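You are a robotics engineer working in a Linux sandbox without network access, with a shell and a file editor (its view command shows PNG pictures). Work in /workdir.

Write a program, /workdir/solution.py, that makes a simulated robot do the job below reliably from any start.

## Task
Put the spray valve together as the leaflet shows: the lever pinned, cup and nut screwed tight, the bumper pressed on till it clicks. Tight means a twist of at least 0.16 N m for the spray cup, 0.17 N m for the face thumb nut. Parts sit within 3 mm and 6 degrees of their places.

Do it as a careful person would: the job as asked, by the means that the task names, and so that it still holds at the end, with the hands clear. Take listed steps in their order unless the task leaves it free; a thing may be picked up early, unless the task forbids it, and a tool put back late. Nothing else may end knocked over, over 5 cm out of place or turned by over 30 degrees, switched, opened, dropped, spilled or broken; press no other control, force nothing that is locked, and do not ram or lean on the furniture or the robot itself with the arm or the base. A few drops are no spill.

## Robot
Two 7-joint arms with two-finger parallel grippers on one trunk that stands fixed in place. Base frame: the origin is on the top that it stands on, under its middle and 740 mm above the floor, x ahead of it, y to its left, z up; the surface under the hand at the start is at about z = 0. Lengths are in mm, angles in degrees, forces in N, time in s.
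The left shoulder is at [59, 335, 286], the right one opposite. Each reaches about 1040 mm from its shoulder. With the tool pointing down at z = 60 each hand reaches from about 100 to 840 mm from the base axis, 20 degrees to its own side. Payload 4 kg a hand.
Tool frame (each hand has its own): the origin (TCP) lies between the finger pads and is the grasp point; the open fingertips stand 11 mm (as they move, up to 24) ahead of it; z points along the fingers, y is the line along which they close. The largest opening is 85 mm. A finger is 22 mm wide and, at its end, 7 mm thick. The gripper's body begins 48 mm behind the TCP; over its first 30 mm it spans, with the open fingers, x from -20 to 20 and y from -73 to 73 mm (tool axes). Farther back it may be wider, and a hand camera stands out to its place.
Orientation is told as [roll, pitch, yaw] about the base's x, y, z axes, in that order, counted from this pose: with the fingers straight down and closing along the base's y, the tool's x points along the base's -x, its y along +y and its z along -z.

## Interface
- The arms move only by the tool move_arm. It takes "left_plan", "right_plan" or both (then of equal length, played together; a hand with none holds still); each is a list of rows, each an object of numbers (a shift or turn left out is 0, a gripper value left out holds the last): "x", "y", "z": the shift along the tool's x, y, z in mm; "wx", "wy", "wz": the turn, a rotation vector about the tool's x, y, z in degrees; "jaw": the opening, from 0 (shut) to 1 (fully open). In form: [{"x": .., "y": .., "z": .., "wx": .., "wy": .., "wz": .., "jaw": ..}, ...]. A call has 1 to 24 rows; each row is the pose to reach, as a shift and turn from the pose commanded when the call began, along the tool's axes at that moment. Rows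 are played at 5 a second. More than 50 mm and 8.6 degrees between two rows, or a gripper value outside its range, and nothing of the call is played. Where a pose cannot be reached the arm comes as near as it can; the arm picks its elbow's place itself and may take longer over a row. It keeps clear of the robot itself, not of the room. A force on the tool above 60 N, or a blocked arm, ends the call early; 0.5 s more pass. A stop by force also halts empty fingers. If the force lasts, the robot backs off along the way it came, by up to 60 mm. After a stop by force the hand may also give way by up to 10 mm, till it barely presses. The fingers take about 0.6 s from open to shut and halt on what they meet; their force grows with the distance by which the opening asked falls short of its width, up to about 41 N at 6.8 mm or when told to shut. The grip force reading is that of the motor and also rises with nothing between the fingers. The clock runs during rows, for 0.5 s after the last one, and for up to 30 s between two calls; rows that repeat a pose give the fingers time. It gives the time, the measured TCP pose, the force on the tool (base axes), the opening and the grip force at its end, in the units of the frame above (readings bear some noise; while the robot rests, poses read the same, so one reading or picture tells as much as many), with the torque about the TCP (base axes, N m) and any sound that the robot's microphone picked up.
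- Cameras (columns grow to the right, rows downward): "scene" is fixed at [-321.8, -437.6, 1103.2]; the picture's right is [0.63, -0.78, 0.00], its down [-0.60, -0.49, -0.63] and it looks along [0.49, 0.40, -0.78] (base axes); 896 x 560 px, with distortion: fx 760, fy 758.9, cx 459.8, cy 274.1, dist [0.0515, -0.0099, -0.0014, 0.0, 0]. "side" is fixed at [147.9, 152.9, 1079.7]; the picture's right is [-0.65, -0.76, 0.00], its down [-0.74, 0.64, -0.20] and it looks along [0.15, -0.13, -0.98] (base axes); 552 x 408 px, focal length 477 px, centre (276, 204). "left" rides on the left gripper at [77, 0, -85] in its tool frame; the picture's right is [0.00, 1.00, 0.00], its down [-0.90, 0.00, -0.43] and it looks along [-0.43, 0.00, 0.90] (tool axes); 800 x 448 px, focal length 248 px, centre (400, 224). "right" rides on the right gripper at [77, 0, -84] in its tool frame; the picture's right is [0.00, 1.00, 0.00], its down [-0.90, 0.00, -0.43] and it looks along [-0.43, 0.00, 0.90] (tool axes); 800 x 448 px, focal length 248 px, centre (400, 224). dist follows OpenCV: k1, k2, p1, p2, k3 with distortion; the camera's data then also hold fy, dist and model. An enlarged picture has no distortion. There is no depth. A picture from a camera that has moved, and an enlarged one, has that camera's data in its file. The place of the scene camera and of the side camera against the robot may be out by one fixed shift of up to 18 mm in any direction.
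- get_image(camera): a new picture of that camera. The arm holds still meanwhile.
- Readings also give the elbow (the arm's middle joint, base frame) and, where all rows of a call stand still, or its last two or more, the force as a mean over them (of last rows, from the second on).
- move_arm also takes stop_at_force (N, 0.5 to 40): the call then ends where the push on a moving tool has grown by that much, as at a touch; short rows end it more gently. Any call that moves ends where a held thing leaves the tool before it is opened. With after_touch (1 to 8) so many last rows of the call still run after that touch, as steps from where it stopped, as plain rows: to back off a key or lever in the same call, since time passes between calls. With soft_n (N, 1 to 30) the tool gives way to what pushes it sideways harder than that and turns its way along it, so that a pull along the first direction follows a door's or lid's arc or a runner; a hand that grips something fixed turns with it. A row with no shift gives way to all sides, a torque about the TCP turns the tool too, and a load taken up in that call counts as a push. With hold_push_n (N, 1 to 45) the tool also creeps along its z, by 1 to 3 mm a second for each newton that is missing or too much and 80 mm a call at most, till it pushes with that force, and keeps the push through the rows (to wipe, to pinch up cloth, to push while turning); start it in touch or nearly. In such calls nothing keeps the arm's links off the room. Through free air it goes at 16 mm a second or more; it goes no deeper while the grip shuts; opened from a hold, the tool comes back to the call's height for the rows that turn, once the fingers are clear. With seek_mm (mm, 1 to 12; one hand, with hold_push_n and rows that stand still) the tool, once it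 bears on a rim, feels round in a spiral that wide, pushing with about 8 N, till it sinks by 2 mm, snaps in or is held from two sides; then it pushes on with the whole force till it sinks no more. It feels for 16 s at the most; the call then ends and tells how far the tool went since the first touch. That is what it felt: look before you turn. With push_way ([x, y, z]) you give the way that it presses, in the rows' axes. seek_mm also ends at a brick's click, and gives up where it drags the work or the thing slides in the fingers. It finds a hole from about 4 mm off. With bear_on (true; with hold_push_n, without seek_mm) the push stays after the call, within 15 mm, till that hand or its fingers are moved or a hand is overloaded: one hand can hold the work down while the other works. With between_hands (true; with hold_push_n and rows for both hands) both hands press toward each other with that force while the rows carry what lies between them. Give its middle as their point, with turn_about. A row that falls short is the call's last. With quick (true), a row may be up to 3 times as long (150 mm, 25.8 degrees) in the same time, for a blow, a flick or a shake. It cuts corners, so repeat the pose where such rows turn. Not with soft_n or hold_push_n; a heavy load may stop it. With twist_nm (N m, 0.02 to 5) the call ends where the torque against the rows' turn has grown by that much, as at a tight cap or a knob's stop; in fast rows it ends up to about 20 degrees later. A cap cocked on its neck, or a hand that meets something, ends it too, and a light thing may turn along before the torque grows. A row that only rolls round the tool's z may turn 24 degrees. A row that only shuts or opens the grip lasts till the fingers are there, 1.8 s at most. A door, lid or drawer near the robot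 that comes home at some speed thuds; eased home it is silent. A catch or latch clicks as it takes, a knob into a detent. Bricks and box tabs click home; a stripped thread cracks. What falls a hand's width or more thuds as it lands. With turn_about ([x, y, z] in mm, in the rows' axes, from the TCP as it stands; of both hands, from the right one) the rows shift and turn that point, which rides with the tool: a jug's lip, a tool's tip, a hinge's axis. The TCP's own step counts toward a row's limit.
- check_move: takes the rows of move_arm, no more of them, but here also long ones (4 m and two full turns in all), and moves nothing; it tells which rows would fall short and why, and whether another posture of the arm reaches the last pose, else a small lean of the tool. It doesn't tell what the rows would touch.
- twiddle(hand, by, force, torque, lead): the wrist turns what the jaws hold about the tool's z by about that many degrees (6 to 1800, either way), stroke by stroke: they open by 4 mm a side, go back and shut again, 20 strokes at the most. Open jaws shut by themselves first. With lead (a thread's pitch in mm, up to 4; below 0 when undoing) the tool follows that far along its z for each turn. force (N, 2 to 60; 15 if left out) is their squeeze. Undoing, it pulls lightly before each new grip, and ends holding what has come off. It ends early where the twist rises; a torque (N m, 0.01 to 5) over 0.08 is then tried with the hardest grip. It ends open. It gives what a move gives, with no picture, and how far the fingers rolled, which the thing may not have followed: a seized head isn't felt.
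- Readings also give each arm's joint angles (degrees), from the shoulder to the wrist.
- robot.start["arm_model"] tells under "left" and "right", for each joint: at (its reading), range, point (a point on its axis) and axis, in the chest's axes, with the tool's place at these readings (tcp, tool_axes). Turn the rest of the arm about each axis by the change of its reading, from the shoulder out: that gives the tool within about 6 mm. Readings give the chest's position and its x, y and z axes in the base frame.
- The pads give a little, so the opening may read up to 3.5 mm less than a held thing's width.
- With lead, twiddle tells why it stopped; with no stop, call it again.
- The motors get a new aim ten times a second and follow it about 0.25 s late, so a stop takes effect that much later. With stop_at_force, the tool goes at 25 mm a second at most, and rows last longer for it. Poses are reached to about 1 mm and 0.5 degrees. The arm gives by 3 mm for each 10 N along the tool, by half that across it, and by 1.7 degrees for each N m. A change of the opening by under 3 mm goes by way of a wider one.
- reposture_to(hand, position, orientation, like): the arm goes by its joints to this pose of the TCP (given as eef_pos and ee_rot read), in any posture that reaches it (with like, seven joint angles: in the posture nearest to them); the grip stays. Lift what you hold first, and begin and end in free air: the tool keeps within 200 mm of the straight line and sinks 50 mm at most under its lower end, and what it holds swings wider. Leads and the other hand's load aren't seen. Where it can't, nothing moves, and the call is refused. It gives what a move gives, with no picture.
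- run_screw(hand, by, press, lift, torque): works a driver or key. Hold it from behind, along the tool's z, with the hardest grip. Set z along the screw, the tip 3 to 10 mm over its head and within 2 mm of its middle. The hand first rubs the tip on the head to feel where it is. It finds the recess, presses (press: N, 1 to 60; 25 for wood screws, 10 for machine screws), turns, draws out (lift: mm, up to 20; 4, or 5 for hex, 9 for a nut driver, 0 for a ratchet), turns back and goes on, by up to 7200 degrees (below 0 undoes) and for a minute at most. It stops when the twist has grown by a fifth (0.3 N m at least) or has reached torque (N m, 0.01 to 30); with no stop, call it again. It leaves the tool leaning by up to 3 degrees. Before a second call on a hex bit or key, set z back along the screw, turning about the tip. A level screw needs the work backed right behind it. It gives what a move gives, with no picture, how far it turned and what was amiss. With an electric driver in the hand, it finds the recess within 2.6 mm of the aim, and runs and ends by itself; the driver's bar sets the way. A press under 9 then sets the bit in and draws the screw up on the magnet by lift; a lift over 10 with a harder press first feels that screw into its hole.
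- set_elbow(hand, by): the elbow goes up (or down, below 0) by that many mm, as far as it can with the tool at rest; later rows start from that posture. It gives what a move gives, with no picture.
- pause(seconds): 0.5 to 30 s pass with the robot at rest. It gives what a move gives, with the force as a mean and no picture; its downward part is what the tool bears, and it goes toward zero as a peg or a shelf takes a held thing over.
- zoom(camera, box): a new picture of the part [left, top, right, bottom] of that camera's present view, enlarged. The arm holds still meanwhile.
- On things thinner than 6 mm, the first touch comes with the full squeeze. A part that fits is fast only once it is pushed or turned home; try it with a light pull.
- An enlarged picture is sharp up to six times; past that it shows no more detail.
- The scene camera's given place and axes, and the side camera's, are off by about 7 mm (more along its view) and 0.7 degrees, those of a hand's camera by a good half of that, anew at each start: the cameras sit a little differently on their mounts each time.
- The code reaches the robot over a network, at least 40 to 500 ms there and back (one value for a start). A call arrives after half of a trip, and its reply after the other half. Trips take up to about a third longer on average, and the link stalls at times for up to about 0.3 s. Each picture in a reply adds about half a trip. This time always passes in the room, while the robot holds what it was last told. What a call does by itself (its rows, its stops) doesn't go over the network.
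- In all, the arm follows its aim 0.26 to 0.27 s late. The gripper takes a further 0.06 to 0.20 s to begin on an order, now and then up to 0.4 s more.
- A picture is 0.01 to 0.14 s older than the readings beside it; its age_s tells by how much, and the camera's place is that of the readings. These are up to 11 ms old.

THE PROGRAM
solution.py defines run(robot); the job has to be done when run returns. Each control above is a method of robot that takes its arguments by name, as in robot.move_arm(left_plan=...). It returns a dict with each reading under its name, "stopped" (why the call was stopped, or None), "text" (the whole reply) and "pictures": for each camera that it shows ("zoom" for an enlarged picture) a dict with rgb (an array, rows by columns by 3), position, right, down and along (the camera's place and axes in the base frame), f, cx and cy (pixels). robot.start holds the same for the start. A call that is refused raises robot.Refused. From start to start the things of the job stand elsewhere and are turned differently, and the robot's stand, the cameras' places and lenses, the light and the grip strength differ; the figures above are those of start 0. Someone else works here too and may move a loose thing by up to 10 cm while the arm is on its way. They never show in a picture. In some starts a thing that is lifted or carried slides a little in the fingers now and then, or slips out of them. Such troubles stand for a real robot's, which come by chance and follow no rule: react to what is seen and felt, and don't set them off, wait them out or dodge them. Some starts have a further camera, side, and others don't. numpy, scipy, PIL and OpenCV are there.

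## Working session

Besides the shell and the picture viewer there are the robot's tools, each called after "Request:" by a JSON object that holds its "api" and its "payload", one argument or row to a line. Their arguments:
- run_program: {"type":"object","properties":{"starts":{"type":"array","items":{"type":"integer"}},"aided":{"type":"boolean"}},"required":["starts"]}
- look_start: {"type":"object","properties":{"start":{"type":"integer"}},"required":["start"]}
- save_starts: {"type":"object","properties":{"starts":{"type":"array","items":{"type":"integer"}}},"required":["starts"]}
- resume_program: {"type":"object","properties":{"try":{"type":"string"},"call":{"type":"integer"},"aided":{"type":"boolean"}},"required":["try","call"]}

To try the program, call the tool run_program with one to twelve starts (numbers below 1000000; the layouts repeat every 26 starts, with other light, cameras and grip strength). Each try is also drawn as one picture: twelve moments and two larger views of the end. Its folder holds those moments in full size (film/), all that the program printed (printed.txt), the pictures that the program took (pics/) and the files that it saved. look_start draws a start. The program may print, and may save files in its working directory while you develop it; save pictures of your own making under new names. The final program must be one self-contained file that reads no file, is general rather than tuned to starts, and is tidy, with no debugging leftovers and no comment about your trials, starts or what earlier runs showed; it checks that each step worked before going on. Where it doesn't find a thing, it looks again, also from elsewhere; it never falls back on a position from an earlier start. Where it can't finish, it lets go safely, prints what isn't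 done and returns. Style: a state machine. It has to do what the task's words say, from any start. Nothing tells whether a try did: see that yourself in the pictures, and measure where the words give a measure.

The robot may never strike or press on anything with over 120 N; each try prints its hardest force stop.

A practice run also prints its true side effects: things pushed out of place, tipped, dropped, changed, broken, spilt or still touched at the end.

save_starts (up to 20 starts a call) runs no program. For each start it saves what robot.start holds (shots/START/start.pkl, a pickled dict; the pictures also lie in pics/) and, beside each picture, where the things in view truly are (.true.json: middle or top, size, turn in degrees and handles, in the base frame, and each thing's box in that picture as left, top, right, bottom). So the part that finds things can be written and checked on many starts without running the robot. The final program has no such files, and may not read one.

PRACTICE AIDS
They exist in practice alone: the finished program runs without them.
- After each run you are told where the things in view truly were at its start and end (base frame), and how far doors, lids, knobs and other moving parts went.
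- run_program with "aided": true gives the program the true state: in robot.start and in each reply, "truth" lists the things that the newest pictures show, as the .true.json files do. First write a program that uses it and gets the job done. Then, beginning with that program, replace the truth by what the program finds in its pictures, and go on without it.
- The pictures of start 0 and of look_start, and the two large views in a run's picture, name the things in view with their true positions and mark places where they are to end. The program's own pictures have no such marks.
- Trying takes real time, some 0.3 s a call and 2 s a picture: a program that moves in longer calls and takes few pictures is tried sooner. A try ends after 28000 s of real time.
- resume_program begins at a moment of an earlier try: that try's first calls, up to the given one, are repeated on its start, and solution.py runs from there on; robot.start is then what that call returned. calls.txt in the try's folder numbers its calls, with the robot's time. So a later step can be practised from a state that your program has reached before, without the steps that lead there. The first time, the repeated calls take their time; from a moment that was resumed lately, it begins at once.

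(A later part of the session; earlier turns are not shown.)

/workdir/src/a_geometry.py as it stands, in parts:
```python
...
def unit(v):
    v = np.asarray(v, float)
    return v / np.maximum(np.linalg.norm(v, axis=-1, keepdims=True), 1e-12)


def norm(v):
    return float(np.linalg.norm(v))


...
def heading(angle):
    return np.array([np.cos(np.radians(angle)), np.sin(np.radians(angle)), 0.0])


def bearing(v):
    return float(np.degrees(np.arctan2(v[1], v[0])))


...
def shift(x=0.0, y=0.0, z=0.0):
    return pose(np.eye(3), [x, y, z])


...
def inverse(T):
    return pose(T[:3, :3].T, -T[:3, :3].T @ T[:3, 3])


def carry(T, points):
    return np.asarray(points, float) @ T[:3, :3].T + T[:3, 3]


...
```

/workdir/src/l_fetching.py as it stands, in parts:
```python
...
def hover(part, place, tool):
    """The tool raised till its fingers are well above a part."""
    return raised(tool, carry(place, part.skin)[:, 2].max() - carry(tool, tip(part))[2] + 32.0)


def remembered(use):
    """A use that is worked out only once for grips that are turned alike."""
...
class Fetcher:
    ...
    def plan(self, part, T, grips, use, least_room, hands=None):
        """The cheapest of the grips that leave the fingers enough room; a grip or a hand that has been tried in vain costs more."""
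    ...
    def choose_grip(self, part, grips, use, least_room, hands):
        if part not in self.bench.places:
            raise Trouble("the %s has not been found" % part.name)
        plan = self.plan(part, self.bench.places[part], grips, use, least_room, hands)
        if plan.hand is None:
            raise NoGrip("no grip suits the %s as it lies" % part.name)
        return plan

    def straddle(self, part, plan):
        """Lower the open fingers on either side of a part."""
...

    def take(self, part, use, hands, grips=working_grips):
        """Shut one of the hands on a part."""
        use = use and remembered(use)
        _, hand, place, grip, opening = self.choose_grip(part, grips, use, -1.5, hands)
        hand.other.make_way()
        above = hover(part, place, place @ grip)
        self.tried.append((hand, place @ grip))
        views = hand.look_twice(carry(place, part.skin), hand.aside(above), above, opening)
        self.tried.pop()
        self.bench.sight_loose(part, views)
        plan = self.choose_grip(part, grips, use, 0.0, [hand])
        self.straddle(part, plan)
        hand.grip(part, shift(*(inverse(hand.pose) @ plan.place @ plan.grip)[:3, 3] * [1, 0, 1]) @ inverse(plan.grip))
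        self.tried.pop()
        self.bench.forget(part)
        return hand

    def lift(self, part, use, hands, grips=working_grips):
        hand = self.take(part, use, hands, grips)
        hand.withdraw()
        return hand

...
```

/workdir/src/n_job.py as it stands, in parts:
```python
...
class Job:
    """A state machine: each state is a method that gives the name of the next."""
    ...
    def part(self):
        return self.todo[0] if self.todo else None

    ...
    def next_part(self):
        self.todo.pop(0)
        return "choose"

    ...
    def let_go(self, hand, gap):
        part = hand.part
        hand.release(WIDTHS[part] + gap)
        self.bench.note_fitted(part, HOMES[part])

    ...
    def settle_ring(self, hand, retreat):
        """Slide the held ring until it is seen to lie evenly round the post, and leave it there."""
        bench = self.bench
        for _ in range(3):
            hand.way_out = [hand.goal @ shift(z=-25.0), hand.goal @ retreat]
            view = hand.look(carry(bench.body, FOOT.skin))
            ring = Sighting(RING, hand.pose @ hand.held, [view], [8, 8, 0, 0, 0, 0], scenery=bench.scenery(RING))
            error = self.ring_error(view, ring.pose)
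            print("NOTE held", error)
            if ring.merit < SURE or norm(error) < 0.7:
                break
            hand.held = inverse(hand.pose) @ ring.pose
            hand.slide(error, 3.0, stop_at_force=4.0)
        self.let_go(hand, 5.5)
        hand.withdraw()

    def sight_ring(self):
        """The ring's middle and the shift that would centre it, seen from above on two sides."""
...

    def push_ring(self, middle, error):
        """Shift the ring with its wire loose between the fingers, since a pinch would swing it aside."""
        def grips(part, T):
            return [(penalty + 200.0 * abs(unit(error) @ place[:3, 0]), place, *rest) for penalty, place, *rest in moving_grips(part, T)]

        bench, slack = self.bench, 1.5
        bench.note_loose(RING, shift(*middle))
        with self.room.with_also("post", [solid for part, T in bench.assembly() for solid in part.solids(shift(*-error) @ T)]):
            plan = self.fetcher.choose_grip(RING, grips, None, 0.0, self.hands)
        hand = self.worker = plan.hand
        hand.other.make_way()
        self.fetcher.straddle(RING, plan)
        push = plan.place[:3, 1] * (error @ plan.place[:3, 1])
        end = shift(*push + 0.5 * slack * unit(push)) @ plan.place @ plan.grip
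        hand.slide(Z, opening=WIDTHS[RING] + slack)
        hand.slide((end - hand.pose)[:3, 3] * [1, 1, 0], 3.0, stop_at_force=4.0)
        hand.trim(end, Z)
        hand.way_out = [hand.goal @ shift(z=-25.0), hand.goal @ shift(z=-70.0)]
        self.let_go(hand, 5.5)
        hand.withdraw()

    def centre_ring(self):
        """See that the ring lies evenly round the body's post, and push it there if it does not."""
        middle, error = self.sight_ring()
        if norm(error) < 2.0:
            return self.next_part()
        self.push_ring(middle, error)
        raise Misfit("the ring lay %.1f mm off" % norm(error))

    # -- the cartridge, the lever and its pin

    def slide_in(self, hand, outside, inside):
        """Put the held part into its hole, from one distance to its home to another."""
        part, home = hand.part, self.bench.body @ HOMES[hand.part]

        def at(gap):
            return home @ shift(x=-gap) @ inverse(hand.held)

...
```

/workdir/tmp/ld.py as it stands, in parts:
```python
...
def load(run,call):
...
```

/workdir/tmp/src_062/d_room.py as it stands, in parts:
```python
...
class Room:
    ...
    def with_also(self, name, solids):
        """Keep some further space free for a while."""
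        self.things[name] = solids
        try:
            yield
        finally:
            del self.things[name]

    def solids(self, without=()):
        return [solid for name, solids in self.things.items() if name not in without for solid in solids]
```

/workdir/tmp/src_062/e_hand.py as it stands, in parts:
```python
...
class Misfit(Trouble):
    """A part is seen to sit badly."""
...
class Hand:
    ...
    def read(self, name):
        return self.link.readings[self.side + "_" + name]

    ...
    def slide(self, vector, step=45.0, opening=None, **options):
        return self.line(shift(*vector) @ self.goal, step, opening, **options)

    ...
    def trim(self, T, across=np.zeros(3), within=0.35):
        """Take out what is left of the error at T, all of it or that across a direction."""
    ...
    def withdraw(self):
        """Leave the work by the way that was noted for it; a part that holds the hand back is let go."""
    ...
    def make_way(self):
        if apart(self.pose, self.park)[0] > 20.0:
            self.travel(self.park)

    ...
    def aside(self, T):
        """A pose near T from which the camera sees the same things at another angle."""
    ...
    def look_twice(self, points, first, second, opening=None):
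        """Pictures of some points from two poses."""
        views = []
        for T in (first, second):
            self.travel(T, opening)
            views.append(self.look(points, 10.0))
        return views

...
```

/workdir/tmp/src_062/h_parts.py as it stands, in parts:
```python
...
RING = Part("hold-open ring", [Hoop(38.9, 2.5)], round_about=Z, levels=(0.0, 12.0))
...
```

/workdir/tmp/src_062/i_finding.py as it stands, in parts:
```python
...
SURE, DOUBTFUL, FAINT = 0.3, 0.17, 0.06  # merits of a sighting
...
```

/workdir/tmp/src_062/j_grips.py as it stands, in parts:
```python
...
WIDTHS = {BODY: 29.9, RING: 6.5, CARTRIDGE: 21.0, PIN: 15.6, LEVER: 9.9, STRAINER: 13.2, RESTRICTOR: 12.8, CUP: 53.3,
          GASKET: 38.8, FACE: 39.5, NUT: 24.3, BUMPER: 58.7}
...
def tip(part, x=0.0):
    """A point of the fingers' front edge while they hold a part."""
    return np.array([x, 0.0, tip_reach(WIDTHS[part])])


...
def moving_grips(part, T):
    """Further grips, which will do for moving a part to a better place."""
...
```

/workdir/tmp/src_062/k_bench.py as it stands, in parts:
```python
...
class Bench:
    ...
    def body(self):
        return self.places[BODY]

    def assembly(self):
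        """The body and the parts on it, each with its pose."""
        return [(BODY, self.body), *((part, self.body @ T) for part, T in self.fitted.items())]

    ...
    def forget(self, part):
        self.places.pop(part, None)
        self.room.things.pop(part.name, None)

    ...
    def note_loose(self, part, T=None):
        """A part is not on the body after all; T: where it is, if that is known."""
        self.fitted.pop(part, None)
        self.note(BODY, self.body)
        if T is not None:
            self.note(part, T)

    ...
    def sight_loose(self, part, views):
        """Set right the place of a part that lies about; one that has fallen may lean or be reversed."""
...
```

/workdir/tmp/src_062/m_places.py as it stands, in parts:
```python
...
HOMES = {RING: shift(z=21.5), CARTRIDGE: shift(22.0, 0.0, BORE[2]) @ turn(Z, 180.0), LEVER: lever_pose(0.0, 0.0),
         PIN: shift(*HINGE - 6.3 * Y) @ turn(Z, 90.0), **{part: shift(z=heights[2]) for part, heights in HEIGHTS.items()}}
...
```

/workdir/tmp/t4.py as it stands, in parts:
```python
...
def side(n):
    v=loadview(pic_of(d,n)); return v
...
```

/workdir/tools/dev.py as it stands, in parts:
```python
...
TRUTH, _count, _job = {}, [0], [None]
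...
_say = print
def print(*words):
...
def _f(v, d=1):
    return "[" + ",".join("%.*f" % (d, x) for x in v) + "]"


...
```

```bash
cd /workdir/tmp && cat > t6.py <<'E'
exec(open('ld.py').read())
import multiprocessing as mp
def one(a):
    run,call,mag=a; out=[]
    for ang in range(0,360,30):
        job=load(run,call); bench=job.bench
        error=mag*heading(ang); middle=(bench.body@HOMES[RING])[:3,3]-error
        def grips(part, T):
            return [(penalty + 200.0 * abs(unit(error) @ place[:3, 0]), place, *rest) for penalty, place, *rest in moving_grips(part, T)]
        bench.note_loose(RING, shift(*middle))
        with job.room.with_also("post", [solid for part, T in bench.assembly() for solid in part.solids(shift(*-error) @ T)]):
            p=job.fetcher.plan(RING, shift(*middle), grips, None, 0.0, job.hands)
        out.append('--' if p.hand is None else '%s%d/%d/%.1f:%.2f'%(p.hand.side[0],bearing((p.place@p.grip)[:3,3]-middle),np.degrees(np.arccos(-(p.grip)[2,2])),carry(p.grip,[tip(RING,-11),tip(RING,11)])[:,2].min(),abs(unit(error)@p.place[:3,0])))
    return '%s %d %d '%a+' '.join(out)
with mp.Pool(4) as P:
    for l in P.map(one,[(r,c,m) for r,c in (('061_start51',101),('061_start51',496),('061_start56',72),('061_start56',744),('061_start58',87),('061_start58',453)) for m in (3,12)]): print(l)
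E
time python t6.py
```

```text
061_start51 101 3 r-155/65/-1.3:0.00 r-174/65/-1.3:0.00 r-95/65/-1.3:0.00 r-95/65/-1.3:0.50 r-84/65/-1.3:0.00 l-5/65/-1.3:0.00 l24/65/-1.3:0.00 r5/65/-1.3:0.00 r94/65/-1.3:0.17 r114/65/-1.3:0.00 r119/54/-1.3:0.34 l174/65/-1.3:0.00
061_start51 101 12 r-155/65/-1.3:0.00 r-174/65/-1.3:0.00 r-95/65/-1.3:0.00 r-95/65/-1.3:0.50 r-84/65/-1.3:0.00 l-5/65/-1.3:0.00 l24/65/-1.3:0.00 r5/65/-1.3:0.00 r94/65/-1.3:0.17 r114/65/-1.3:0.00 r114/65/-1.3:0.50 l174/65/-1.3:0.00
061_start51 496 3 r-155/65/-1.3:0.00 r-174/65/-1.3:0.00 r-174/65/-1.3:0.50 r-84/65/-1.3:0.50 r-84/65/-1.3:0.00 r-165/65/-1.3:0.34 r-34/65/-1.3:0.17 r94/65/-1.3:0.64 r94/65/-1.3:0.17 r104/65/-1.3:0.17 r104/65/-1.3:0.64 l174/65/-1.3:0.00
061_start51 496 12 r-155/65/-1.3:0.00 r-174/65/-1.3:0.00 r-174/65/-1.3:0.50 r-174/65/-1.3:0.87 r-84/65/-1.3:0.00 r-34/65/-1.3:0.34 r-34/65/-1.3:0.17 r94/65/-1.3:0.64 r104/65/-1.3:0.34 r104/65/-1.3:0.17 l174/65/-1.3:0.50 l174/65/-1.3:0.00
061_start56 72 3 l-155/65/-1.3:0.00 r-95/65/-1.3:0.50 r-95/65/-1.3:0.00 l-80/54/-1.3:0.17 l-5/65/-1.3:0.50 l-5/65/-1.3:0.00 r-24/65/-1.3:0.00 r5/65/-1.3:0.00 r5/65/-1.3:0.50 l90/54/-1.3:0.34 l95/65/-1.3:0.00 l174/65/-1.3:0.00
061_start56 72 12 l-155/65/-1.3:0.00 r-95/65/-1.3:0.50 r-95/65/-1.3:0.00 l-80/54/-1.3:0.17 l-5/65/-1.3:0.50 l-5/65/-1.3:0.00 r-24/65/-1.3:0.00 r5/65/-1.3:0.00 r5/65/-1.3:0.50 l90/54/-1.3:0.34 l95/65/-1.3:0.00 l-175/65/-1.3:0.17
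061_start56 744 3 l-155/65/-1.3:0.00 r-145/65/-1.3:0.34 r-145/65/-1.3:0.77 l174/65/-1.3:0.87 l-175/65/-1.3:0.64 l-165/65/-1.3:0.34 l-34/65/-1.3:0.17 l-165/65/-1.3:0.64 l-155/65/-1.3:0.87 l174/65/-1.3:0.87 l174/65/-1.3:0.50 l174/65/-1.3:0.00
061_start56 744 12 l-155/65/-1.3:0.00 l-145/65/-1.3:0.34 r-145/65/-1.3:0.77 l-165/65/-1.3:0.98 l-34/65/-1.3:0.77 l-34/65/-1.3:0.34 l-34/65/-1.3:0.17 l34/65/-1.3:0.34 l34/65/-1.3:0.77 l174/65/-1.3:0.87 l-175/65/-1.3:0.64 l-175/65/-1.3:0.17
061_start58 87 3 l-160/54/-1.3:0.00 l-105/65/-1.3:0.34 l-100/54/-1.3:0.00 l-85/65/-1.3:0.34 l-15/65/-1.3:0.34 l-5/65/-1.3:0.00 r-24/65/-1.3:0.00 l-4/65/-1.3:0.17 l70/54/-1.3:0.50 l75/65/-1.3:0.17 l85/65/-1.3:0.17 l-165/65/-1.3:0.34
061_start58 87 12 l-160/54/-1.3:0.00 l-105/65/-1.3:0.34 l-100/54/-1.3:0.00 l-85/65/-1.3:0.34 l-15/65/-1.3:0.34 l-5/65/-1.3:0.00 r-24/65/-1.3:0.00 l-4/65/-1.3:0.17 l70/54/-1.3:0.50 l70/54/-1.3:0.00 l85/65/-1.3:0.17 l-165/65/-1.3:0.34
061_start58 453 3 l-155/65/-1.3:0.00 r-105/65/-1.3:0.34 r-105/65/-1.3:0.17 r-105/65/-1.3:0.64 r-105/65/-1.3:0.94 l-175/65/-1.3:0.17 l24/65/-1.3:0.00 l24/65/-1.3:0.50 l145/65/-1.3:0.94 l-155/65/-1.3:1.00 l95/65/-1.3:0.00 l135/65/-1.3:0.17
061_start58 453 12 l-155/65/-1.3:0.00 r-105/65/-1.3:0.34 r-105/65/-1.3:0.17 r-105/65/-1.3:0.64 l-44/65/-1.3:0.64 l-44/65/-1.3:0.17 l-44/65/-1.3:0.34 l24/65/-1.3:0.50 l24/65/-1.3:0.87 l145/65/-1.3:0.98 l95/65/-1.3:0.00 l135/65/-1.3:0.17
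real	0m34.550s
user	1m7.005s
sys	0m0.518s
```

```bash
cd /workdir && python - <<'E'
p='src/l_fetching.py'; s=open(p).read()
old=s[s.index('    def take(self, part, use, hands, grips=working_grips):'):s.index('    def lift(self, part')]
new='''    def pinch(self, part, plan):
        """Shut the fingers on the part that they straddle."""
        _, hand, place, grip, _ = plan
        hand.grip(part, shift(*(inverse(hand.pose) @ place @ grip)[:3, 3] * [1, 0, 1]) @ inverse(grip))
        self.tried.pop()
        self.bench.forget(part)

    def take(self, part, use, hands, grips=working_grips):
        """Shut one of the hands on a part."""
        use = use and remembered(use)
        _, hand, place, grip, opening = self.choose_grip(part, grips, use, -1.5, hands)
        hand.other.make_way()
        above = hover(part, place, place @ grip)
        self.tried.append((hand, place @ grip))
        views = hand.look_twice(carry(place, part.skin), hand.aside(above), above, opening)
        self.tried.pop()
        self.bench.sight_loose(part, views)
        plan = self.choose_grip(part, grips, use, 0.0, [hand])
        self.straddle(part, plan)
        self.pinch(part, plan)
        return hand

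'''
open(p,'w').write(s.replace(old,new))
p='src/n_job.py'; s=open(p).read()
old=s[s.index('    def push_ring(self, middle, error):'):s.index('    # -- the cartridge, the lever and its pin')]
new='''    def straddle_ring(self, middle, error):
        """Set the fingers over the ring's wire, if that can be where it runs across the way to go; the plan for this."""
        def grips(part, T):
            return [(penalty + 200.0 * abs(unit(error) @ place[:3, 0]), place, *rest) for penalty, place, *rest in moving_grips(part, T)]

        self.bench.note_loose(RING, shift(*middle))
        with self.room.with_also("post", [solid for part, T in self.bench.assembly() for solid in part.solids(shift(*-error) @ T)]):
            plan = self.fetcher.choose_grip(RING, grips, None, 0.0, self.hands)
        self.worker = plan.hand
        self.worker.other.make_way()
        self.fetcher.straddle(RING, plan)
        return plan

    def push_ring(self, hand, tool, push):
        """Shift the ring with its wire loose between the fingers, from the tool's pose that suits it as it lies."""
        slack = 1.5
        end = shift(*push + 0.5 * slack * unit(push)) @ tool
        hand.slide(Z, opening=WIDTHS[RING] + slack)
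        hand.slide((end - hand.pose)[:3, 3] * [1, 1, 0], 3.0, stop_at_force=4.0)
        hand.trim(end, Z)
        hand.way_out = [hand.goal @ shift(z=-25.0), hand.goal @ shift(z=-70.0)]
        self.let_go(hand, 5.5)
        hand.withdraw()

    def centre_ring(self):
        """See that the ring lies evenly round the body's post, and shift it there if it does not."""
        middle, error = self.sight_ring()
        if norm(error) < 2.0:
            return self.next_part()
        plan = self.straddle_ring(middle, error)
        push = plan.place[:3, 1] * (error @ plan.place[:3, 1])
        # A pinch swings the ring aside, so it is only for a way along which the fingers cannot push.
        if norm(push) > 0.75 * norm(error):
            self.push_ring(plan.hand, plan.place @ plan.grip, push)
        else:
            self.fetcher.pinch(RING, plan)
            plan.hand.slide(Z)
            self.settle_ring(plan.hand, shift(z=-70.0))
        raise Misfit("the ring lay %.1f mm off" % norm(error))

'''
s=s.replace(old,new).replace("if ring.merit < SURE or norm(error) < 0.7:","if ring.merit < 0.22 or norm(error) < 0.7:")
open(p,'w').write(s)
E
cat > tmp/exp_ring.py <<'E'


def _centre(self):
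    rng = np.random.default_rng(int(self.link.readings["time_s"] * 10))
    last = None
    for k in range(7):
        middle, error = self.sight_ring()
        true = np.array([*(np.array(TRUTH["body"]["centre"]) - TRUTH["ring"]["centre"])[:2], 0.0])
        line = "k%d seen %s true %s" % (k, _f(error[:2]), _f(true[:2]))
        if last:
            target, way, side, before = last
            miss = -true - target
            line += " | %s moved %.1f over %.1f sideways %.1f" % (side, (before - true) @ way, miss @ way, (before - true) @ np.cross(Z, way))
        _say(line); print(line)
        if k == 6:
            break
        target = np.zeros(3) if norm(error) > 2.0 else -error + 3.0 * heading(rng.uniform(0, 360))
        error = error + target
        plan = self.straddle_ring(middle, error)
        push = plan.place[:3, 1] * (error @ plan.place[:3, 1])
        self.push_ring(plan.hand, plan.place @ plan.grip, push)
        last = target, unit(push), "%s %s asked %.1f" % (plan.hand.side[0], "out" if push @ ((plan.place @ plan.grip)[:3, 3] - middle) > 0 else "in", norm(push)), true
    return "end"


Job.centre_ring = _centre
E
EXP=tmp/exp_ring.py bash tools/mk.sh
```

```text
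(no output)
```

Request:
{"api": "run_program", "payload": {
  "starts": [70,66,300010,63,22,1016],
  "aided": true
}}

```text
start 70: the program crashed; ended at 168 s after 99 calls; force stops 0; side effects: sprayer base is still touched; sprayer ring is still touched; picture: runs/064_start70/film.png
truly, at the start (base frame, mm): spray valve body middle [317.0, 113.0, 90.0], turned 73.0 degrees; hold-open ring middle [415.0, 430.0, 15.0], turned -95.0 degrees; valve cartridge middle [284.0, 324.0, 19.0], turned -5.0 degrees; squeeze lever middle [358.0, -179.0, 20.0], turned -90.0 degrees; pivot pin middle [301.0, 430.0, 18.0], turned -95.0 degrees; mesh strainer middle [496.0, 478.0, 11.0], turned -79.0 degrees; flow restrictor middle [601.0, 304.0, 5.0], turned 70.0 degrees; face gasket middle [380.0, -290.0, 15.0], turned -90.0 degrees; spray face middle [471.0, -35.0, 6.0], turned -80.0 degrees; spray cup middle [245.0, -331.0, 27.0], turned -158.0 degrees; face thumb nut middle [330.0, -271.0, 12.0], turned 66.0 degrees; rubber bumper middle [514.0, 83.0, 11.0], turned 41.0 degrees; grey parts tray middle [390.0, -235.0, 7.0], turned -90.0 degrees; spray valve leaflet middle [675.0, 60.0, 133.0], turned -90.0 degrees
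truly, at the end (base frame, mm): spray valve body middle [336.0, 81.0, 90.0], turned 0.0 degrees; hold-open ring middle [332.0, 80.0, 22.0], turned -119.0 degrees; valve cartridge middle [284.0, 324.0, 19.0], turned -5.0 degrees; squeeze lever middle [358.0, -179.0, 20.0], turned -90.0 degrees; pivot pin middle [301.0, 430.0, 18.0], turned -95.0 degrees; mesh strainer middle [496.0, 478.0, 11.0], turned -79.0 degrees; flow restrictor middle [601.0, 304.0, 5.0], turned 70.0 degrees; face gasket middle [380.0, -290.0, 15.0], turned -90.0 degrees; spray face middle [471.0, -35.0, 6.0], turned -80.0 degrees; spray cup middle [245.0, -331.0, 27.0], turned -158.0 degrees; face thumb nut middle [330.0, -271.0, 12.0], turned 66.0 degrees; rubber bumper middle [514.0, 83.0, 11.0], turned 41.0 degrees; grey parts tray middle [390.0, -235.0, 7.0], turned -90.0 degrees; grey parts tray middle [380.0, 373.0, 9.0], turned -95.0 degrees; spray valve leaflet middle [675.0, 60.0, 133.0], turned -90.0 degrees
truly, parts that move: brown carton right wall turns from 90 (shut) to 0 (open) degrees: 2 at the start, 2 to 2 on the way, 2 at the end
k0 seen [1.5,1.2] true [1.0,1.0]
Traceback (most recent call last):
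  File "solution.py", line 2877, in run
    return Job(robot).run()
           ~~~~~~~~~~~~~~^^
  File "solution.py", line 2153, in run
    state = self.enter(state)
  File "solution.py", line 2862, in _enter
    return _plain_enter(self, state)
  File "solution.py", line 2167, in enter
    return getattr(self, state)()
           ~~~~~~~~~~~~~~~~~~~~^^
  File "solution.py", line 2917, in _centre
    self.push_ring(plan.hand, plan.place @ plan.grip, push)
    ~~~~~~~~~~~~~~^^^^^^^^^^^^^^^^^^^^^^^^^^^^^^^^^^^^^^^^^
  File "solution.py", line 2419, in push_ring
    self.let_go(hand, 5.5)
    ~~~~~~~~~~~^^^^^^^^^^^
  File "solution.py", line 2329, in let_go
    hand.release(WIDTHS[part] + gap)
                 ~~~~~~^^^^^^
KeyError: None

start 66: the program crashed; ended at 198 s after 98 calls; force stops 0; side effects: sprayer base is still touched; picture: runs/064_start66/film.png
truly, at the start (base frame, mm): spray valve body middle [190.0, 94.0, 90.0], turned -50.0 degrees; hold-open ring middle [320.0, 415.0, 15.0], turned -90.0 degrees; valve cartridge middle [199.0, 298.0, 19.0], turned 0.0 degrees; squeeze lever middle [257.0, -179.0, 20.0], turned -90.0 degrees; pivot pin middle [206.0, 405.0, 18.0], turned -90.0 degrees; mesh strainer middle [326.0, 26.0, 7.0], turned 32.0 degrees; flow restrictor middle [181.0, 542.0, 5.0], turned 170.0 degrees; face gasket middle [280.0, -290.0, 15.0], turned -90.0 degrees; spray face middle [199.0, -63.0, 6.0], turned 65.0 degrees; spray cup middle [76.0, -88.0, 23.0], turned 30.0 degrees; face thumb nut middle [175.0, -298.0, 12.0], turned -24.0 degrees; rubber bumper middle [386.0, 170.0, 11.0], turned 61.0 degrees; spray valve leaflet middle [575.0, 60.0, 133.0], turned -90.0 degrees; grey parts tray middle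 [290.0, 355.0, 9.0], turned -90.0 degrees; grey parts tray middle [290.0, -235.0, 7.0], turned -90.0 degrees; red tape gun middle [199.0, 760.0, 29.0], turned 0.0 degrees
truly, at the end (base frame, mm): spray valve body middle [238.0, 140.0, 90.0], turned 0.0 degrees; hold-open ring middle [238.0, 139.0, 22.0], turned 125.0 degrees; valve cartridge middle [199.0, 297.0, 19.0], turned 0.0 degrees; squeeze lever middle [257.0, -179.0, 20.0], turned -90.0 degrees; pivot pin middle [206.0, 405.0, 18.0], turned -90.0 degrees; mesh strainer middle [326.0, 26.0, 7.0], turned 32.0 degrees; flow restrictor middle [181.0, 542.0, 5.0], turned 170.0 degrees; face gasket middle [280.0, -290.0, 15.0], turned -90.0 degrees; spray face middle [199.0, -63.0, 6.0], turned 65.0 degrees; spray cup middle [76.0, -88.0, 23.0], turned 30.0 degrees; face thumb nut middle [175.0, -298.0, 12.0], turned -24.0 degrees; rubber bumper middle [386.0, 170.0, 11.0], turned 61.0 degrees; grey parts tray middle [290.0, 355.0, 9.0], turned -90.0 degrees; spray valve leaflet middle [575.0, 60.0, 133.0], turned -90.0 degrees; grey parts tray middle [290.0, -235.0, 7.0], turned -90.0 degrees
k0 seen [2.5,1.1] true [2.0,0.0]
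Traceback (most recent call last):
  File "solution.py", line 2877, in run
    return Job(robot).run()
           ~~~~~~~~~~~~~~^^
  File "solution.py", line 2153, in run
    state = self.enter(state)
  File "solution.py", line 2862, in _enter
    return _plain_enter(self, state)
  File "solution.py", line 2167, in enter
    return getattr(self, state)()
           ~~~~~~~~~~~~~~~~~~~~^^
  File "solution.py", line 2917, in _centre
    self.push_ring(plan.hand, plan.place @ plan.grip, push)
    ~~~~~~~~~~~~~~^^^^^^^^^^^^^^^^^^^^^^^^^^^^^^^^^^^^^^^^^
  File "solution.py", line 2419, in push_ring
    self.let_go(hand, 5.5)
    ~~~~~~~~~~~^^^^^^^^^^^
  File "solution.py", line 2329, in let_go
    hand.release(WIDTHS[part] + gap)
                 ~~~~~~^^^^^^
KeyError: None

start 300010: the program crashed; ended at 269 s after 116 calls; force stops 0; side effects: none; picture: runs/064_start300010/film.png
truly, at the start (base frame, mm): spray valve body middle [333.0, -25.0, 90.0], turned -71.0 degrees; hold-open ring middle [408.0, 301.0, 15.0], turned -94.0 degrees; valve cartridge middle [279.0, 193.0, 19.0], turned -4.0 degrees; squeeze lever middle [358.0, -279.0, 20.0], turned -90.0 degrees; pivot pin middle [293.0, 299.0, 18.0], turned -94.0 degrees; mesh strainer middle [278.0, 364.0, 11.0], turned -125.0 degrees; flow restrictor middle [231.0, 315.0, 9.0], turned -88.0 degrees; face gasket middle [380.0, -390.0, 15.0], turned -90.0 degrees; spray face middle [386.0, -159.0, 6.0], turned 119.0 degrees; spray cup middle [196.0, -177.0, 23.0], turned -38.0 degrees; face thumb nut middle [307.0, -149.0, 8.0], turned 43.0 degrees; rubber bumper middle [463.0, 20.0, 11.0], turned 86.0 degrees; grey parts tray middle [390.0, -335.0, 7.0], turned -90.0 degrees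; grey parts tray middle [373.0, 243.0, 9.0], turned -94.0 degrees; spray valve leaflet middle [675.0, -40.0, 133.0], turned -90.0 degrees
truly, at the end (base frame, mm): spray valve body middle [263.0, 42.0, 90.0], turned 2.0 degrees; hold-open ring middle [261.0, 45.0, 22.0], turned 119.0 degrees; valve cartridge middle [279.0, 192.0, 19.0], turned -4.0 degrees; squeeze lever middle [358.0, -279.0, 20.0], turned -90.0 degrees; pivot pin middle [293.0, 299.0, 18.0], turned -94.0 degrees; mesh strainer middle [278.0, 364.0, 11.0], turned -125.0 degrees; flow restrictor middle [231.0, 315.0, 9.0], turned -88.0 degrees; face gasket middle [380.0, -390.0, 15.0], turned -90.0 degrees; spray face middle [386.0, -159.0, 6.0], turned 119.0 degrees; spray cup middle [196.0, -177.0, 23.0], turned -38.0 degrees; face thumb nut middle [307.0, -149.0, 8.0], turned 43.0 degrees; rubber bumper middle [463.0, 20.0, 11.0], turned 86.0 degrees; grey parts tray middle [373.0, 243.0, 9.0], turned -94.0 degrees; grey parts tray middle [390.0, -335.0, 7.0], turned -90.0 degrees; spray valve leaflet middle [675.0, -40.0, 133.0], turned -90.0 degrees
k0 seen [1.2,0.2] true [1.0,-1.0]
Traceback (most recent call last):
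  File "solution.py", line 2877, in run
    return Job(robot).run()
           ~~~~~~~~~~~~~~^^
  File "solution.py", line 2153, in run
    state = self.enter(state)
  File "solution.py", line 2862, in _enter
    return _plain_enter(self, state)
  File "solution.py", line 2167, in enter
    return getattr(self, state)()
           ~~~~~~~~~~~~~~~~~~~~^^
  File "solution.py", line 2917, in _centre
    self.push_ring(plan.hand, plan.place @ plan.grip, push)
    ~~~~~~~~~~~~~~^^^^^^^^^^^^^^^^^^^^^^^^^^^^^^^^^^^^^^^^^
  File "solution.py", line 2419, in push_ring
    self.let_go(hand, 5.5)
    ~~~~~~~~~~~^^^^^^^^^^^
  File "solution.py", line 2329, in let_go
    hand.release(WIDTHS[part] + gap)
                 ~~~~~~^^^^^^
KeyError: None

start 63: the program crashed; ended at 222 s after 115 calls; force stops 0; side effects: sprayer base is still touched; picture: runs/064_start63/film.png
truly, at the start (base frame, mm): spray valve body middle [309.0, 59.0, 90.0], turned 101.0 degrees; hold-open ring middle [420.0, 415.0, 15.0], turned -90.0 degrees; valve cartridge middle [299.0, 298.0, 19.0], turned 0.0 degrees; squeeze lever middle [361.0, -161.0, 20.0], turned -90.0 degrees; pivot pin middle [306.0, 405.0, 18.0], turned -90.0 degrees; mesh strainer middle [291.0, 237.0, 11.0], turned -147.0 degrees; flow restrictor middle [109.0, 220.0, 5.0], turned 71.0 degrees; face gasket middle [384.0, -272.0, 15.0], turned -90.0 degrees; spray face middle [531.0, -235.0, 10.0], turned -40.0 degrees; spray cup middle [208.0, -95.0, 24.0], turned -167.0 degrees; face thumb nut middle [456.0, -142.0, 12.0], turned 71.0 degrees; rubber bumper middle [502.0, 79.0, 11.0], turned 115.0 degrees; grey parts tray middle [394.0, -217.0, 7.0], turned -90.0 degrees; grey parts tray middle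 [390.0, 355.0, 9.0], turned -90.0 degrees; spray valve leaflet middle [675.0, 60.0, 133.0], turned -90.0 degrees
truly, at the end (base frame, mm): spray valve body middle [338.0, 71.0, 90.0], turned 6.0 degrees; hold-open ring middle [338.0, 71.0, 22.0], turned -118.0 degrees; valve cartridge middle [299.0, 297.0, 19.0], turned 0.0 degrees; squeeze lever middle [361.0, -161.0, 20.0], turned -90.0 degrees; pivot pin middle [306.0, 405.0, 18.0], turned -90.0 degrees; mesh strainer middle [291.0, 237.0, 11.0], turned -147.0 degrees; flow restrictor middle [109.0, 220.0, 5.0], turned 71.0 degrees; face gasket middle [384.0, -272.0, 15.0], turned -90.0 degrees; spray face middle [531.0, -235.0, 10.0], turned -40.0 degrees; spray cup middle [208.0, -95.0, 24.0], turned -167.0 degrees; face thumb nut middle [456.0, -142.0, 12.0], turned 71.0 degrees; rubber bumper middle [502.0, 79.0, 11.0], turned 115.0 degrees; grey parts tray middle [394.0, -217.0, 7.0], turned -90.0 degrees; grey parts tray middle [390.0, 355.0, 9.0], turned -90.0 degrees; spray valve leaflet middle [675.0, 60.0, 133.0], turned -90.0 degrees; red tape gun middle [299.0, 760.0, 29.0], turned 0.0 degrees
k0 seen [1.3,2.0] true [0.0,2.0]
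k0 seen [1.2,1.6] true [1.0,1.0]
Traceback (most recent call last):
  File "solution.py", line 2877, in run
    return Job(robot).run()
           ~~~~~~~~~~~~~~^^
  File "solution.py", line 2153, in run
    state = self.enter(state)
  File "solution.py", line 2862, in _enter
    return _plain_enter(self, state)
  File "solution.py", line 2167, in enter
    return getattr(self, state)()
           ~~~~~~~~~~~~~~~~~~~~^^
  File "solution.py", line 2917, in _centre
    self.push_ring(plan.hand, plan.place @ plan.grip, push)
    ~~~~~~~~~~~~~~^^^^^^^^^^^^^^^^^^^^^^^^^^^^^^^^^^^^^^^^^
  File "solution.py", line 2419, in push_ring
    self.let_go(hand, 5.5)
    ~~~~~~~~~~~^^^^^^^^^^^
  File "solution.py", line 2329, in let_go
    hand.release(WIDTHS[part] + gap)
                 ~~~~~~^^^^^^
KeyError: None

start 22: the program crashed; ended at 247 s after 129 calls; force stops 0; side effects: sprayer base is still touched; sprayer ring is still touched; picture: runs/064_start22/film.png
truly, at the start (base frame, mm): spray valve body middle [333.0, -25.0, 90.0], turned -71.0 degrees; hold-open ring middle [408.0, 301.0, 15.0], turned -94.0 degrees; valve cartridge middle [279.0, 193.0, 19.0], turned -4.0 degrees; squeeze lever middle [358.0, -279.0, 20.0], turned -90.0 degrees; pivot pin middle [293.0, 299.0, 18.0], turned -94.0 degrees; mesh strainer middle [278.0, 364.0, 11.0], turned -125.0 degrees; flow restrictor middle [231.0, 315.0, 9.0], turned -88.0 degrees; face gasket middle [380.0, -390.0, 15.0], turned -90.0 degrees; spray face middle [386.0, -159.0, 6.0], turned 119.0 degrees; spray cup middle [196.0, -177.0, 23.0], turned -38.0 degrees; face thumb nut middle [307.0, -149.0, 8.0], turned 43.0 degrees; rubber bumper middle [463.0, 20.0, 11.0], turned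 86.0 degrees; grey parts tray middle [390.0, -335.0, 7.0], turned -90.0 degrees; grey parts tray middle [373.0, 243.0, 9.0], turned -94.0 degrees; spray valve leaflet middle [675.0, -40.0, 133.0], turned -90.0 degrees
truly, at the end (base frame, mm): spray valve body middle [318.0, 23.0, 90.0], turned 0.0 degrees; hold-open ring middle [319.0, 21.0, 22.0], turned -127.0 degrees; valve cartridge middle [279.0, 192.0, 19.0], turned -4.0 degrees; squeeze lever middle [358.0, -279.0, 20.0], turned -90.0 degrees; pivot pin middle [293.0, 299.0, 18.0], turned -94.0 degrees; mesh strainer middle [278.0, 364.0, 11.0], turned -125.0 degrees; flow restrictor middle [231.0, 315.0, 9.0], turned -88.0 degrees; face gasket middle [380.0, -390.0, 15.0], turned -90.0 degrees; spray face middle [386.0, -159.0, 6.0], turned 119.0 degrees; spray cup middle [196.0, -177.0, 23.0], turned -38.0 degrees; face thumb nut middle [307.0, -149.0, 8.0], turned 43.0 degrees; rubber bumper middle [463.0, 20.0, 11.0], turned 86.0 degrees; grey parts tray middle [373.0, 243.0, 9.0], turned -94.0 degrees; grey parts tray middle [390.0, -335.0, 7.0], turned -90.0 degrees; spray valve leaflet middle [675.0, -40.0, 133.0], turned -90.0 degrees
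k0 seen [0.5,1.3] true [0.0,1.0]
k0 seen [0.3,0.7] true [0.0,1.0]
Traceback (most recent call last):
  File "solution.py", line 2877, in run
    return Job(robot).run()
           ~~~~~~~~~~~~~~^^
  File "solution.py", line 2153, in run
    state = self.enter(state)
  File "solution.py", line 2862, in _enter
    return _plain_enter(self, state)
  File "solution.py", line 2167, in enter
    return getattr(self, state)()
           ~~~~~~~~~~~~~~~~~~~~^^
  File "solution.py", line 2917, in _centre
    self.push_ring(plan.hand, plan.place @ plan.grip, push)
    ~~~~~~~~~~~~~~^^^^^^^^^^^^^^^^^^^^^^^^^^^^^^^^^^^^^^^^^
  File "solution.py", line 2419, in push_ring
    self.let_go(hand, 5.5)
    ~~~~~~~~~~~^^^^^^^^^^^
  File "solution.py", line 2329, in let_go
    hand.release(WIDTHS[part] + gap)
                 ~~~~~~^^^^^^
KeyError: None

start 1016: the program crashed; ended at 213 s after 131 calls; force stops 0; side effects: none; picture: runs/064_start1016/film.png
truly, at the start (base frame, mm): spray valve body middle [215.0, 94.0, 90.0], turned -95.0 degrees; hold-open ring middle [320.0, 415.0, 15.0], turned -90.0 degrees; valve cartridge middle [199.0, 298.0, 19.0], turned 0.0 degrees; squeeze lever middle [257.0, -179.0, 20.0], turned -90.0 degrees; pivot pin middle [206.0, 405.0, 18.0], turned -90.0 degrees; mesh strainer middle [-5.0, 287.0, 7.0], turned 33.0 degrees; flow restrictor middle [363.0, 256.0, 9.0], turned -132.0 degrees; face gasket middle [280.0, -290.0, 15.0], turned -90.0 degrees; spray face middle [379.0, 19.0, 6.0], turned -76.0 degrees; spray cup middle [230.0, -68.0, 23.0], turned -164.0 degrees; face thumb nut middle [373.0, -346.0, 12.0], turned 147.0 degrees; rubber bumper middle [363.0, 159.0, 11.0], turned -113.0 degrees; spray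 valve leaflet middle [573.0, 47.0, 133.0], turned -90.0 degrees; grey parts tray middle [290.0, -235.0, 7.0], turned -90.0 degrees; grey parts tray middle [290.0, 355.0, 9.0], turned -90.0 degrees
truly, at the end (base frame, mm): spray valve body middle [220.0, 139.0, 90.0], turned 0.0 degrees; hold-open ring middle [218.0, 135.0, 22.0], turned 118.0 degrees; valve cartridge middle [199.0, 297.0, 19.0], turned 0.0 degrees; squeeze lever middle [257.0, -179.0, 20.0], turned -90.0 degrees; pivot pin middle [206.0, 405.0, 18.0], turned -90.0 degrees; mesh strainer middle [-5.0, 287.0, 7.0], turned 33.0 degrees; flow restrictor middle [363.0, 256.0, 9.0], turned -132.0 degrees; face gasket middle [280.0, -290.0, 15.0], turned -90.0 degrees; spray face middle [379.0, 19.0, 6.0], turned -76.0 degrees; spray cup middle [230.0, -68.0, 23.0], turned -164.0 degrees; face thumb nut middle [373.0, -346.0, 12.0], turned 147.0 degrees; rubber bumper middle [363.0, 159.0, 11.0], turned -113.0 degrees; grey parts tray middle [290.0, 355.0, 9.0], turned -90.0 degrees; grey parts tray middle [290.0, -235.0, 7.0], turned -90.0 degrees; spray valve leaflet middle [573.0, 47.0, 133.0], turned -90.0 degrees
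k0 seen [0.4,-0.4] true [0.0,-1.0]
Traceback (most recent call last):
  File "solution.py", line 2877, in run
    return Job(robot).run()
           ~~~~~~~~~~~~~~^^
  File "solution.py", line 2153, in run
    state = self.enter(state)
  File "solution.py", line 2862, in _enter
    return _plain_enter(self, state)
  File "solution.py", line 2167, in enter
    return getattr(self, state)()
           ~~~~~~~~~~~~~~~~~~~~^^
  File "solution.py", line 2917, in _centre
    self.push_ring(plan.hand, plan.place @ plan.grip, push)
    ~~~~~~~~~~~~~~^^^^^^^^^^^^^^^^^^^^^^^^^^^^^^^^^^^^^^^^^
  File "solution.py", line 2419, in push_ring
    self.let_go(hand, 5.5)
    ~~~~~~~~~~~^^^^^^^^^^^
  File "solution.py", line 2329, in let_go
    hand.release(WIDTHS[part] + gap)
                 ~~~~~~^^^^^^
KeyError: None
```

```bash
cd /workdir && for d in runs/064_*; do echo "== $d"; awk '/^k0/{f=1} f' $d/log.txt | grep -v " rp " | sed 's/ q=\[[^]]*\]//' | cut -c1-190 | grep -v "zoom\|get_image" | tail -n 32; done
```

```text
== runs/064_start1016
k0 seen [0.4,-0.4] true [0.0,-1.0]
  PLAN hold-open ring left cost=172 cam=100 open=14 tcp=[183.2,119.8,43.1] (0.2s)
#125 mv l1  p=[183.7,120.0,69.6] r=[0,55,-80] F=[-0.4,0.6,0.8] w=14.0 t=205 (1s)
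#126 mv l4 stop_at_f=4.0 p=[183.7,120.0,50.6] r=[0,55,-80] F=[-0.5,0.8,-0.8] w=14.0 t=207 (2s)
#127 mv l8 stop_at_f=3.0 p=[183.7,119.8,41.8] r=[0,55,-80] F=[0.2,-0.3,1.1] w=14.0 t=209 (2s) STOP: stopped in row 8 (left hand): the force on the tool changed by as much as was asked
  SEE ring [128] sp=[2,2,0,0,0,0] sup=0.34 merit=0.34 moved=[0.2,0.3,0.0]/[0.0,-0.0,-0.0] err=[-0.6,0.3,-0.5] tilt=0 (0.1s)
#129 mv l1  p=[184.0,120.0,42.1] r=[0,55,-80] F=[0.9,0.1,0.9] w=8.6 t=211 (2s)
#130 mv l2 stop_at_f=4.0 p=[179.4,118.7,42.2] r=[0,55,-80] F=[0.3,0.3,0.5] w=8.6 t=212 (2s)
#131 mv l1  p=[179.6,118.7,42.2] r=[0,55,-80] F=[-0.2,-0.1,0.0] w=8.6 t=212 (1s)
== runs/064_start22
k0 seen [0.5,1.3] true [0.0,1.0]
  PLAN hold-open ring right cost=175 cam=170 open=14 tcp=[326.7,-19.7,43.1] (0.2s)
In centre_ring: the right arm was stopped on its way
STATE recover hold-open ring call=95 t=164 real=299 
STATE survey hold-open ring call=96 t=170 real=306 
  FIND hold-open ring 0.31 [317,16,21] truth ([318.0, 22.0, 22.0], 0)
STATE stand_body valve body call=111 t=184 real=341 ring[0,-1,22]/0
STATE centre_ring hold-open ring call=111 t=184 real=344 ring[0,-1,22]/0
  SEE ring [114] sp=[20,20,0,0,0,0] sup=0.62 merit=0.62 moved=[-1.5,-0.1,-0.0]/[-0.0,0.0,0.0] err=[-0.4,-0.6,-0.5] tilt=0 (0.1s)
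  SEE body [114] sp=[4,4,0,0,0,2] sup=0.67 merit=0.67 moved=[-1.6,1.3,-0.0]/[0.0,-0.0,-0.6] err=[-0.5,-0.3,-0.0] tilt=0 dyaw=0.2 (0.1s)
  SEE ring [116] sp=[20,20,0,0,0,0] sup=0.82 merit=0.82 moved=[-2.4,-0.0,0.0]/[0.0,0.0,-0.0] err=[-1.4,-0.6,-0.5] tilt=0 (0.1s)
  SEE body [116] sp=[4,4,0,0,0,2] sup=0.74 merit=0.74 moved=[-1.8,0.1,0.0]/[0.0,0.0,-0.6] err=[-0.7,-1.4,0.0] tilt=0 dyaw=0.2 (0.1s)
NOTE ring [-0.1   1.38 -0.  ] [ 0.65  0.12 -0.  ]
k0 seen [0.3,0.7] true [0.0,1.0]
  PLAN hold-open ring left cost=199 cam=80 open=14 tcp=[275.8,11.1,40.4] (0.3s)
#121 mv l1  p=[276.4,12.7,66.1] r=[-0,65,-100] F=[0.0,-0.8,0.4] w=14.0 t=234 (1s)
#122 mv l4 stop_at_f=4.0 p=[275.3,12.5,47.6] r=[-0,65,-100] F=[-0.7,-0.7,-0.2] w=14.0 t=235 (1s)
#123 mv l1  p=[276.8,12.2,48.3] r=[-0,65,-100] F=[0.4,-0.6,0.2] w=14.0 t=236 (1s)
#124 mv l1  p=[275.6,12.4,48.1] r=[-0,65,-100] F=[0.1,0.2,0.6] w=14.0 t=237 (1s)
#125 mv l8 stop_at_f=3.0 p=[276.5,12.6,39.2] r=[0,65,-100] F=[1.6,0.8,2.2] w=14.0 t=239 (2s)
  SEE ring [126] sp=[2,2,0,0,0,0] sup=0.27 merit=0.27 moved=[1.1,0.7,-0.0]/[-0.0,0.0,0.0] err=[0.2,0.1,-0.5] tilt=0 (0.1s)
#127 mv l1  p=[275.5,12.5,39.1] r=[0,65,-100] F=[-0.4,-0.7,3.3] w=6.4 t=245 (11s)
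#128 mv l2 stop_at_f=4.0 p=[278.9,10.9,39.2] r=[-0,65,-100] F=[-1.9,0.4,4.1] w=7.9 t=246 (3s)
#129 mv l1  p=[279.4,10.8,39.2] r=[-0,65,-100] F=[-1.3,-0.1,2.3] w=7.9 t=247 (1s)
== runs/064_start300010
k0 seen [1.2,0.2] true [1.0,-1.0]
  PLAN hold-open ring left cost=223 cam=-150 open=14 tcp=[257.3,84.7,40.4] (0.4s)
#108 mv l1  p=[257.2,84.4,66.4] r=[-0,65,30] F=[0.5,0.2,-0.9] w=13.9 t=256 (1s)
#109 mv l4 stop_at_f=4.0 p=[256.9,84.6,48.7] r=[0,65,30] F=[-0.3,0.3,-0.5] w=13.9 t=257 (3s)
#110 mv l8 stop_at_f=3.0 p=[256.3,84.3,39.1] r=[0,65,30] F=[0.3,-0.2,0.9] w=13.9 t=260 (4s) STOP: stopped in row 8 (left hand): the force on the tool changed by as much as was asked
  SEE ring [111] sp=[2,2,0,0,0,0] sup=0.42 merit=0.42 moved=[0.1,0.4,0.0]/[-0.0,-0.0,-0.0] err=[-0.2,-0.3,-0.5] tilt=0 (0.1s)
#112 mv l1  p=[256.1,84.4,40.3] r=[-0,65,30] F=[-0.3,-0.3,0.0] w=7.6 t=263 (3s)
#113 mv l2 stop_at_f=4.0 p=[256.7,88.1,40.0] r=[0,65,30] F=[0.4,0.2,-0.1] w=7.6 t=264 (2s)
#114 mv l1  p=[256.8,88.0,40.0] r=[0,65,30] F=[0.0,-0.5,0.2] w=7.6 t=266 (1s)
#115 mv l1  p=[256.8,88.0,40.0] r=[0,65,30] F=[0.0,-0.1,0.6] w=7.6 t=267 (1s)
#116 mv l1  p=[255.8,87.8,39.9] r=[0,65,30] F=[-0.2,-1.2,0.4] w=7.6 t=268 (1s)
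== runs/064_start63
k0 seen [1.3,2.0] true [0.0,2.0]
  PLAN hold-open ring right cost=261 cam=120 open=14 tcp=[381.2,65.2,40.4] (0.4s)
In centre_ring: the right arm was stopped on its way
STATE recover hold-open ring call=86 t=156 real=291 
STATE survey hold-open ring call=87 t=162 real=298 
  FIND hold-open ring 0.31 [339,64,21] truth ([337.0, 70.0, 22.0], 0)
STATE stand_body valve body call=99 t=176 real=330 ring[-1,-1,22]/0
STATE centre_ring hold-open ring call=99 t=176 real=331 ring[-1,-1,22]/0
  SEE ring [102] sp=[20,20,0,0,0,0] sup=0.60 merit=0.60 moved=[-0.1,-2.7,-0.0]/[-0.0,0.0,0.0] err=[0.9,-1.4,-0.5] tilt=0 (0.1s)
  SEE body [102] sp=[4,4,0,0,0,2] sup=0.61 merit=0.61 moved=[0.7,-0.5,0.0]/[0.0,-0.0,-0.4] err=[0.6,-0.2,0.0] tilt=0 dyaw=-0.7 (0.1s)
  SEE ring [104] sp=[20,20,0,0,0,0] sup=0.84 merit=0.84 moved=[-0.5,-2.0,0.0]/[0.0,-0.0,-0.0] err=[0.5,-0.6,-0.5] tilt=0 (0.1s)
  SEE body [104] sp=[4,4,0,0,0,2] sup=0.80 merit=0.80 moved=[1.1,-0.9,0.0]/[-0.0,0.0,-0.3] err=[1.0,-0.6,0.0] tilt=0 dyaw=-0.6 (0.1s)
NOTE ring [ 0.78  2.22 -0.  ] [ 1.6   1.06 -0.  ]
k0 seen [1.2,1.6] true [1.0,1.0]
  PLAN hold-open ring right cost=198 cam=150 open=14 tcp=[333.2,26.7,40.4] (0.3s)
#107 mv r1  p=[332.8,27.6,66.0] r=[-0,65,-30] F=[0.7,-0.3,0.8] w=13.9 t=214 (5s)
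#108 mv r4 stop_at_f=4.0 p=[333.2,27.3,48.2] r=[-0,65,-30] F=[0.2,0.5,-0.7] w=13.9 t=216 (1s)
#109 mv r7 stop_at_f=3.0 p=[332.9,27.5,39.2] r=[-0,65,-30] F=[-0.1,-1.4,3.0] w=13.9 t=218 (2s)
  SEE ring [110] sp=[2,2,0,0,0,0] sup=0.50 merit=0.50 moved=[0.0,0.0,-0.0]/[0.0,-0.0,0.0] err=[0.7,-1.0,-0.5] tilt=0 (0.1s)
#111 mv r1  p=[332.9,27.5,39.2] r=[-0,65,-30] F=[0.8,-0.5,0.0] w=8.0 t=219 (2s)
#112 mv r1 stop_at_f=4.0 p=[334.0,30.1,39.3] r=[-0,65,-30] F=[1.0,-0.1,-0.1] w=7.7 t=220 (1s)
#113 mv r1  p=[335.1,29.9,39.1] r=[-0,65,-30] F=[0.0,0.2,0.2] w=7.7 t=220 (1s)
#114 mv r1  p=[334.0,30.2,39.1] r=[-0,65,-30] F=[0.7,-0.1,0.7] w=7.7 t=221 (1s)
#115 mv r1  p=[333.9,28.9,39.3] r=[-0,65,-30] F=[0.0,-0.1,-0.4] w=7.7 t=222 (1s)
== runs/064_start66
k0 seen [2.5,1.1] true [2.0,0.0]
  PLAN hold-open ring right cost=228 cam=100 open=14 tcp=[277.0,127.4,40.4] (0.4s)
#92 mv r1  p=[276.1,127.9,66.4] r=[0,65,-80] F=[0.4,-0.6,0.3] w=14.0 t=190 (1s)
#93 mv r4 stop_at_f=4.0 p=[276.1,128.3,48.5] r=[0,65,-80] F=[-0.1,-0.5,1.2] w=14.0 t=192 (3s)
#94 mv r8 stop_at_f=3.0 p=[276.0,128.3,39.2] r=[0,65,-80] F=[0.0,-0.3,2.0] w=14.0 t=194 (2s)
  SEE ring [95] sp=[2,2,0,0,0,0] sup=0.46 merit=0.46 moved=[0.6,1.1,-0.0]/[-0.0,-0.0,0.0] err=[0.3,-0.3,-0.5] tilt=0 (0.1s)
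#96 mv r1  p=[275.7,128.2,39.2] r=[0,65,-80] F=[-0.8,0.8,1.4] w=8.3 t=196 (2s)
#97 mv r2 stop_at_f=4.0 p=[279.8,127.9,39.2] r=[0,65,-80] F=[-1.2,0.1,1.4] w=8.3 t=197 (2s)
#98 mv r1  p=[279.7,127.9,39.2] r=[0,65,-80] F=[0.3,-0.6,0.2] w=8.3 t=198 (1s)
== runs/064_start70
k0 seen [1.5,1.2] true [1.0,1.0]
  PLAN hold-open ring left cost=193 cam=90 open=14 tcp=[296.4,63.2,40.4] (0.3s)
#91 mv l1  p=[296.4,63.7,66.0] r=[0,65,-90] F=[0.0,0.9,-0.1] w=13.7 t=159 (1s)
#92 mv l4 stop_at_f=4.0 p=[296.8,63.6,47.5] r=[-0,65,-90] F=[-0.1,0.3,0.2] w=13.7 t=161 (1s)
#93 mv l7 stop_at_f=3.0 p=[296.6,63.3,39.1] r=[0,65,-90] F=[-0.3,0.9,3.1] w=13.7 t=163 (2s)
  SEE ring [94] sp=[2,2,0,0,0,0] sup=0.34 merit=0.34 moved=[0.2,-0.2,0.0]/[-0.0,-0.0,-0.0] err=[0.5,0.3,-0.5] tilt=0 (0.1s)
#95 mv l1  p=[296.5,63.0,39.9] r=[0,65,-90] F=[0.6,0.0,-0.9] w=7.6 t=165 (3s)
#96 mv l2 stop_at_f=4.0 p=[291.9,63.1,39.9] r=[0,65,-90] F=[-0.2,0.2,0.0] w=7.6 t=166 (1s)
#97 mv l1  p=[293.2,63.5,39.9] r=[0,65,-90] F=[0.5,1.1,0.4] w=7.6 t=167 (2s)
#98 mv l1  p=[292.1,62.2,38.9] r=[0,65,-90] F=[0.2,0.4,0.8] w=7.6 t=168 (1s)
#99 mv l1  p=[292.1,62.2,38.9] r=[0,65,-90] F=[0.2,-0.3,0.5] w=7.6 t=168 (2s)
```

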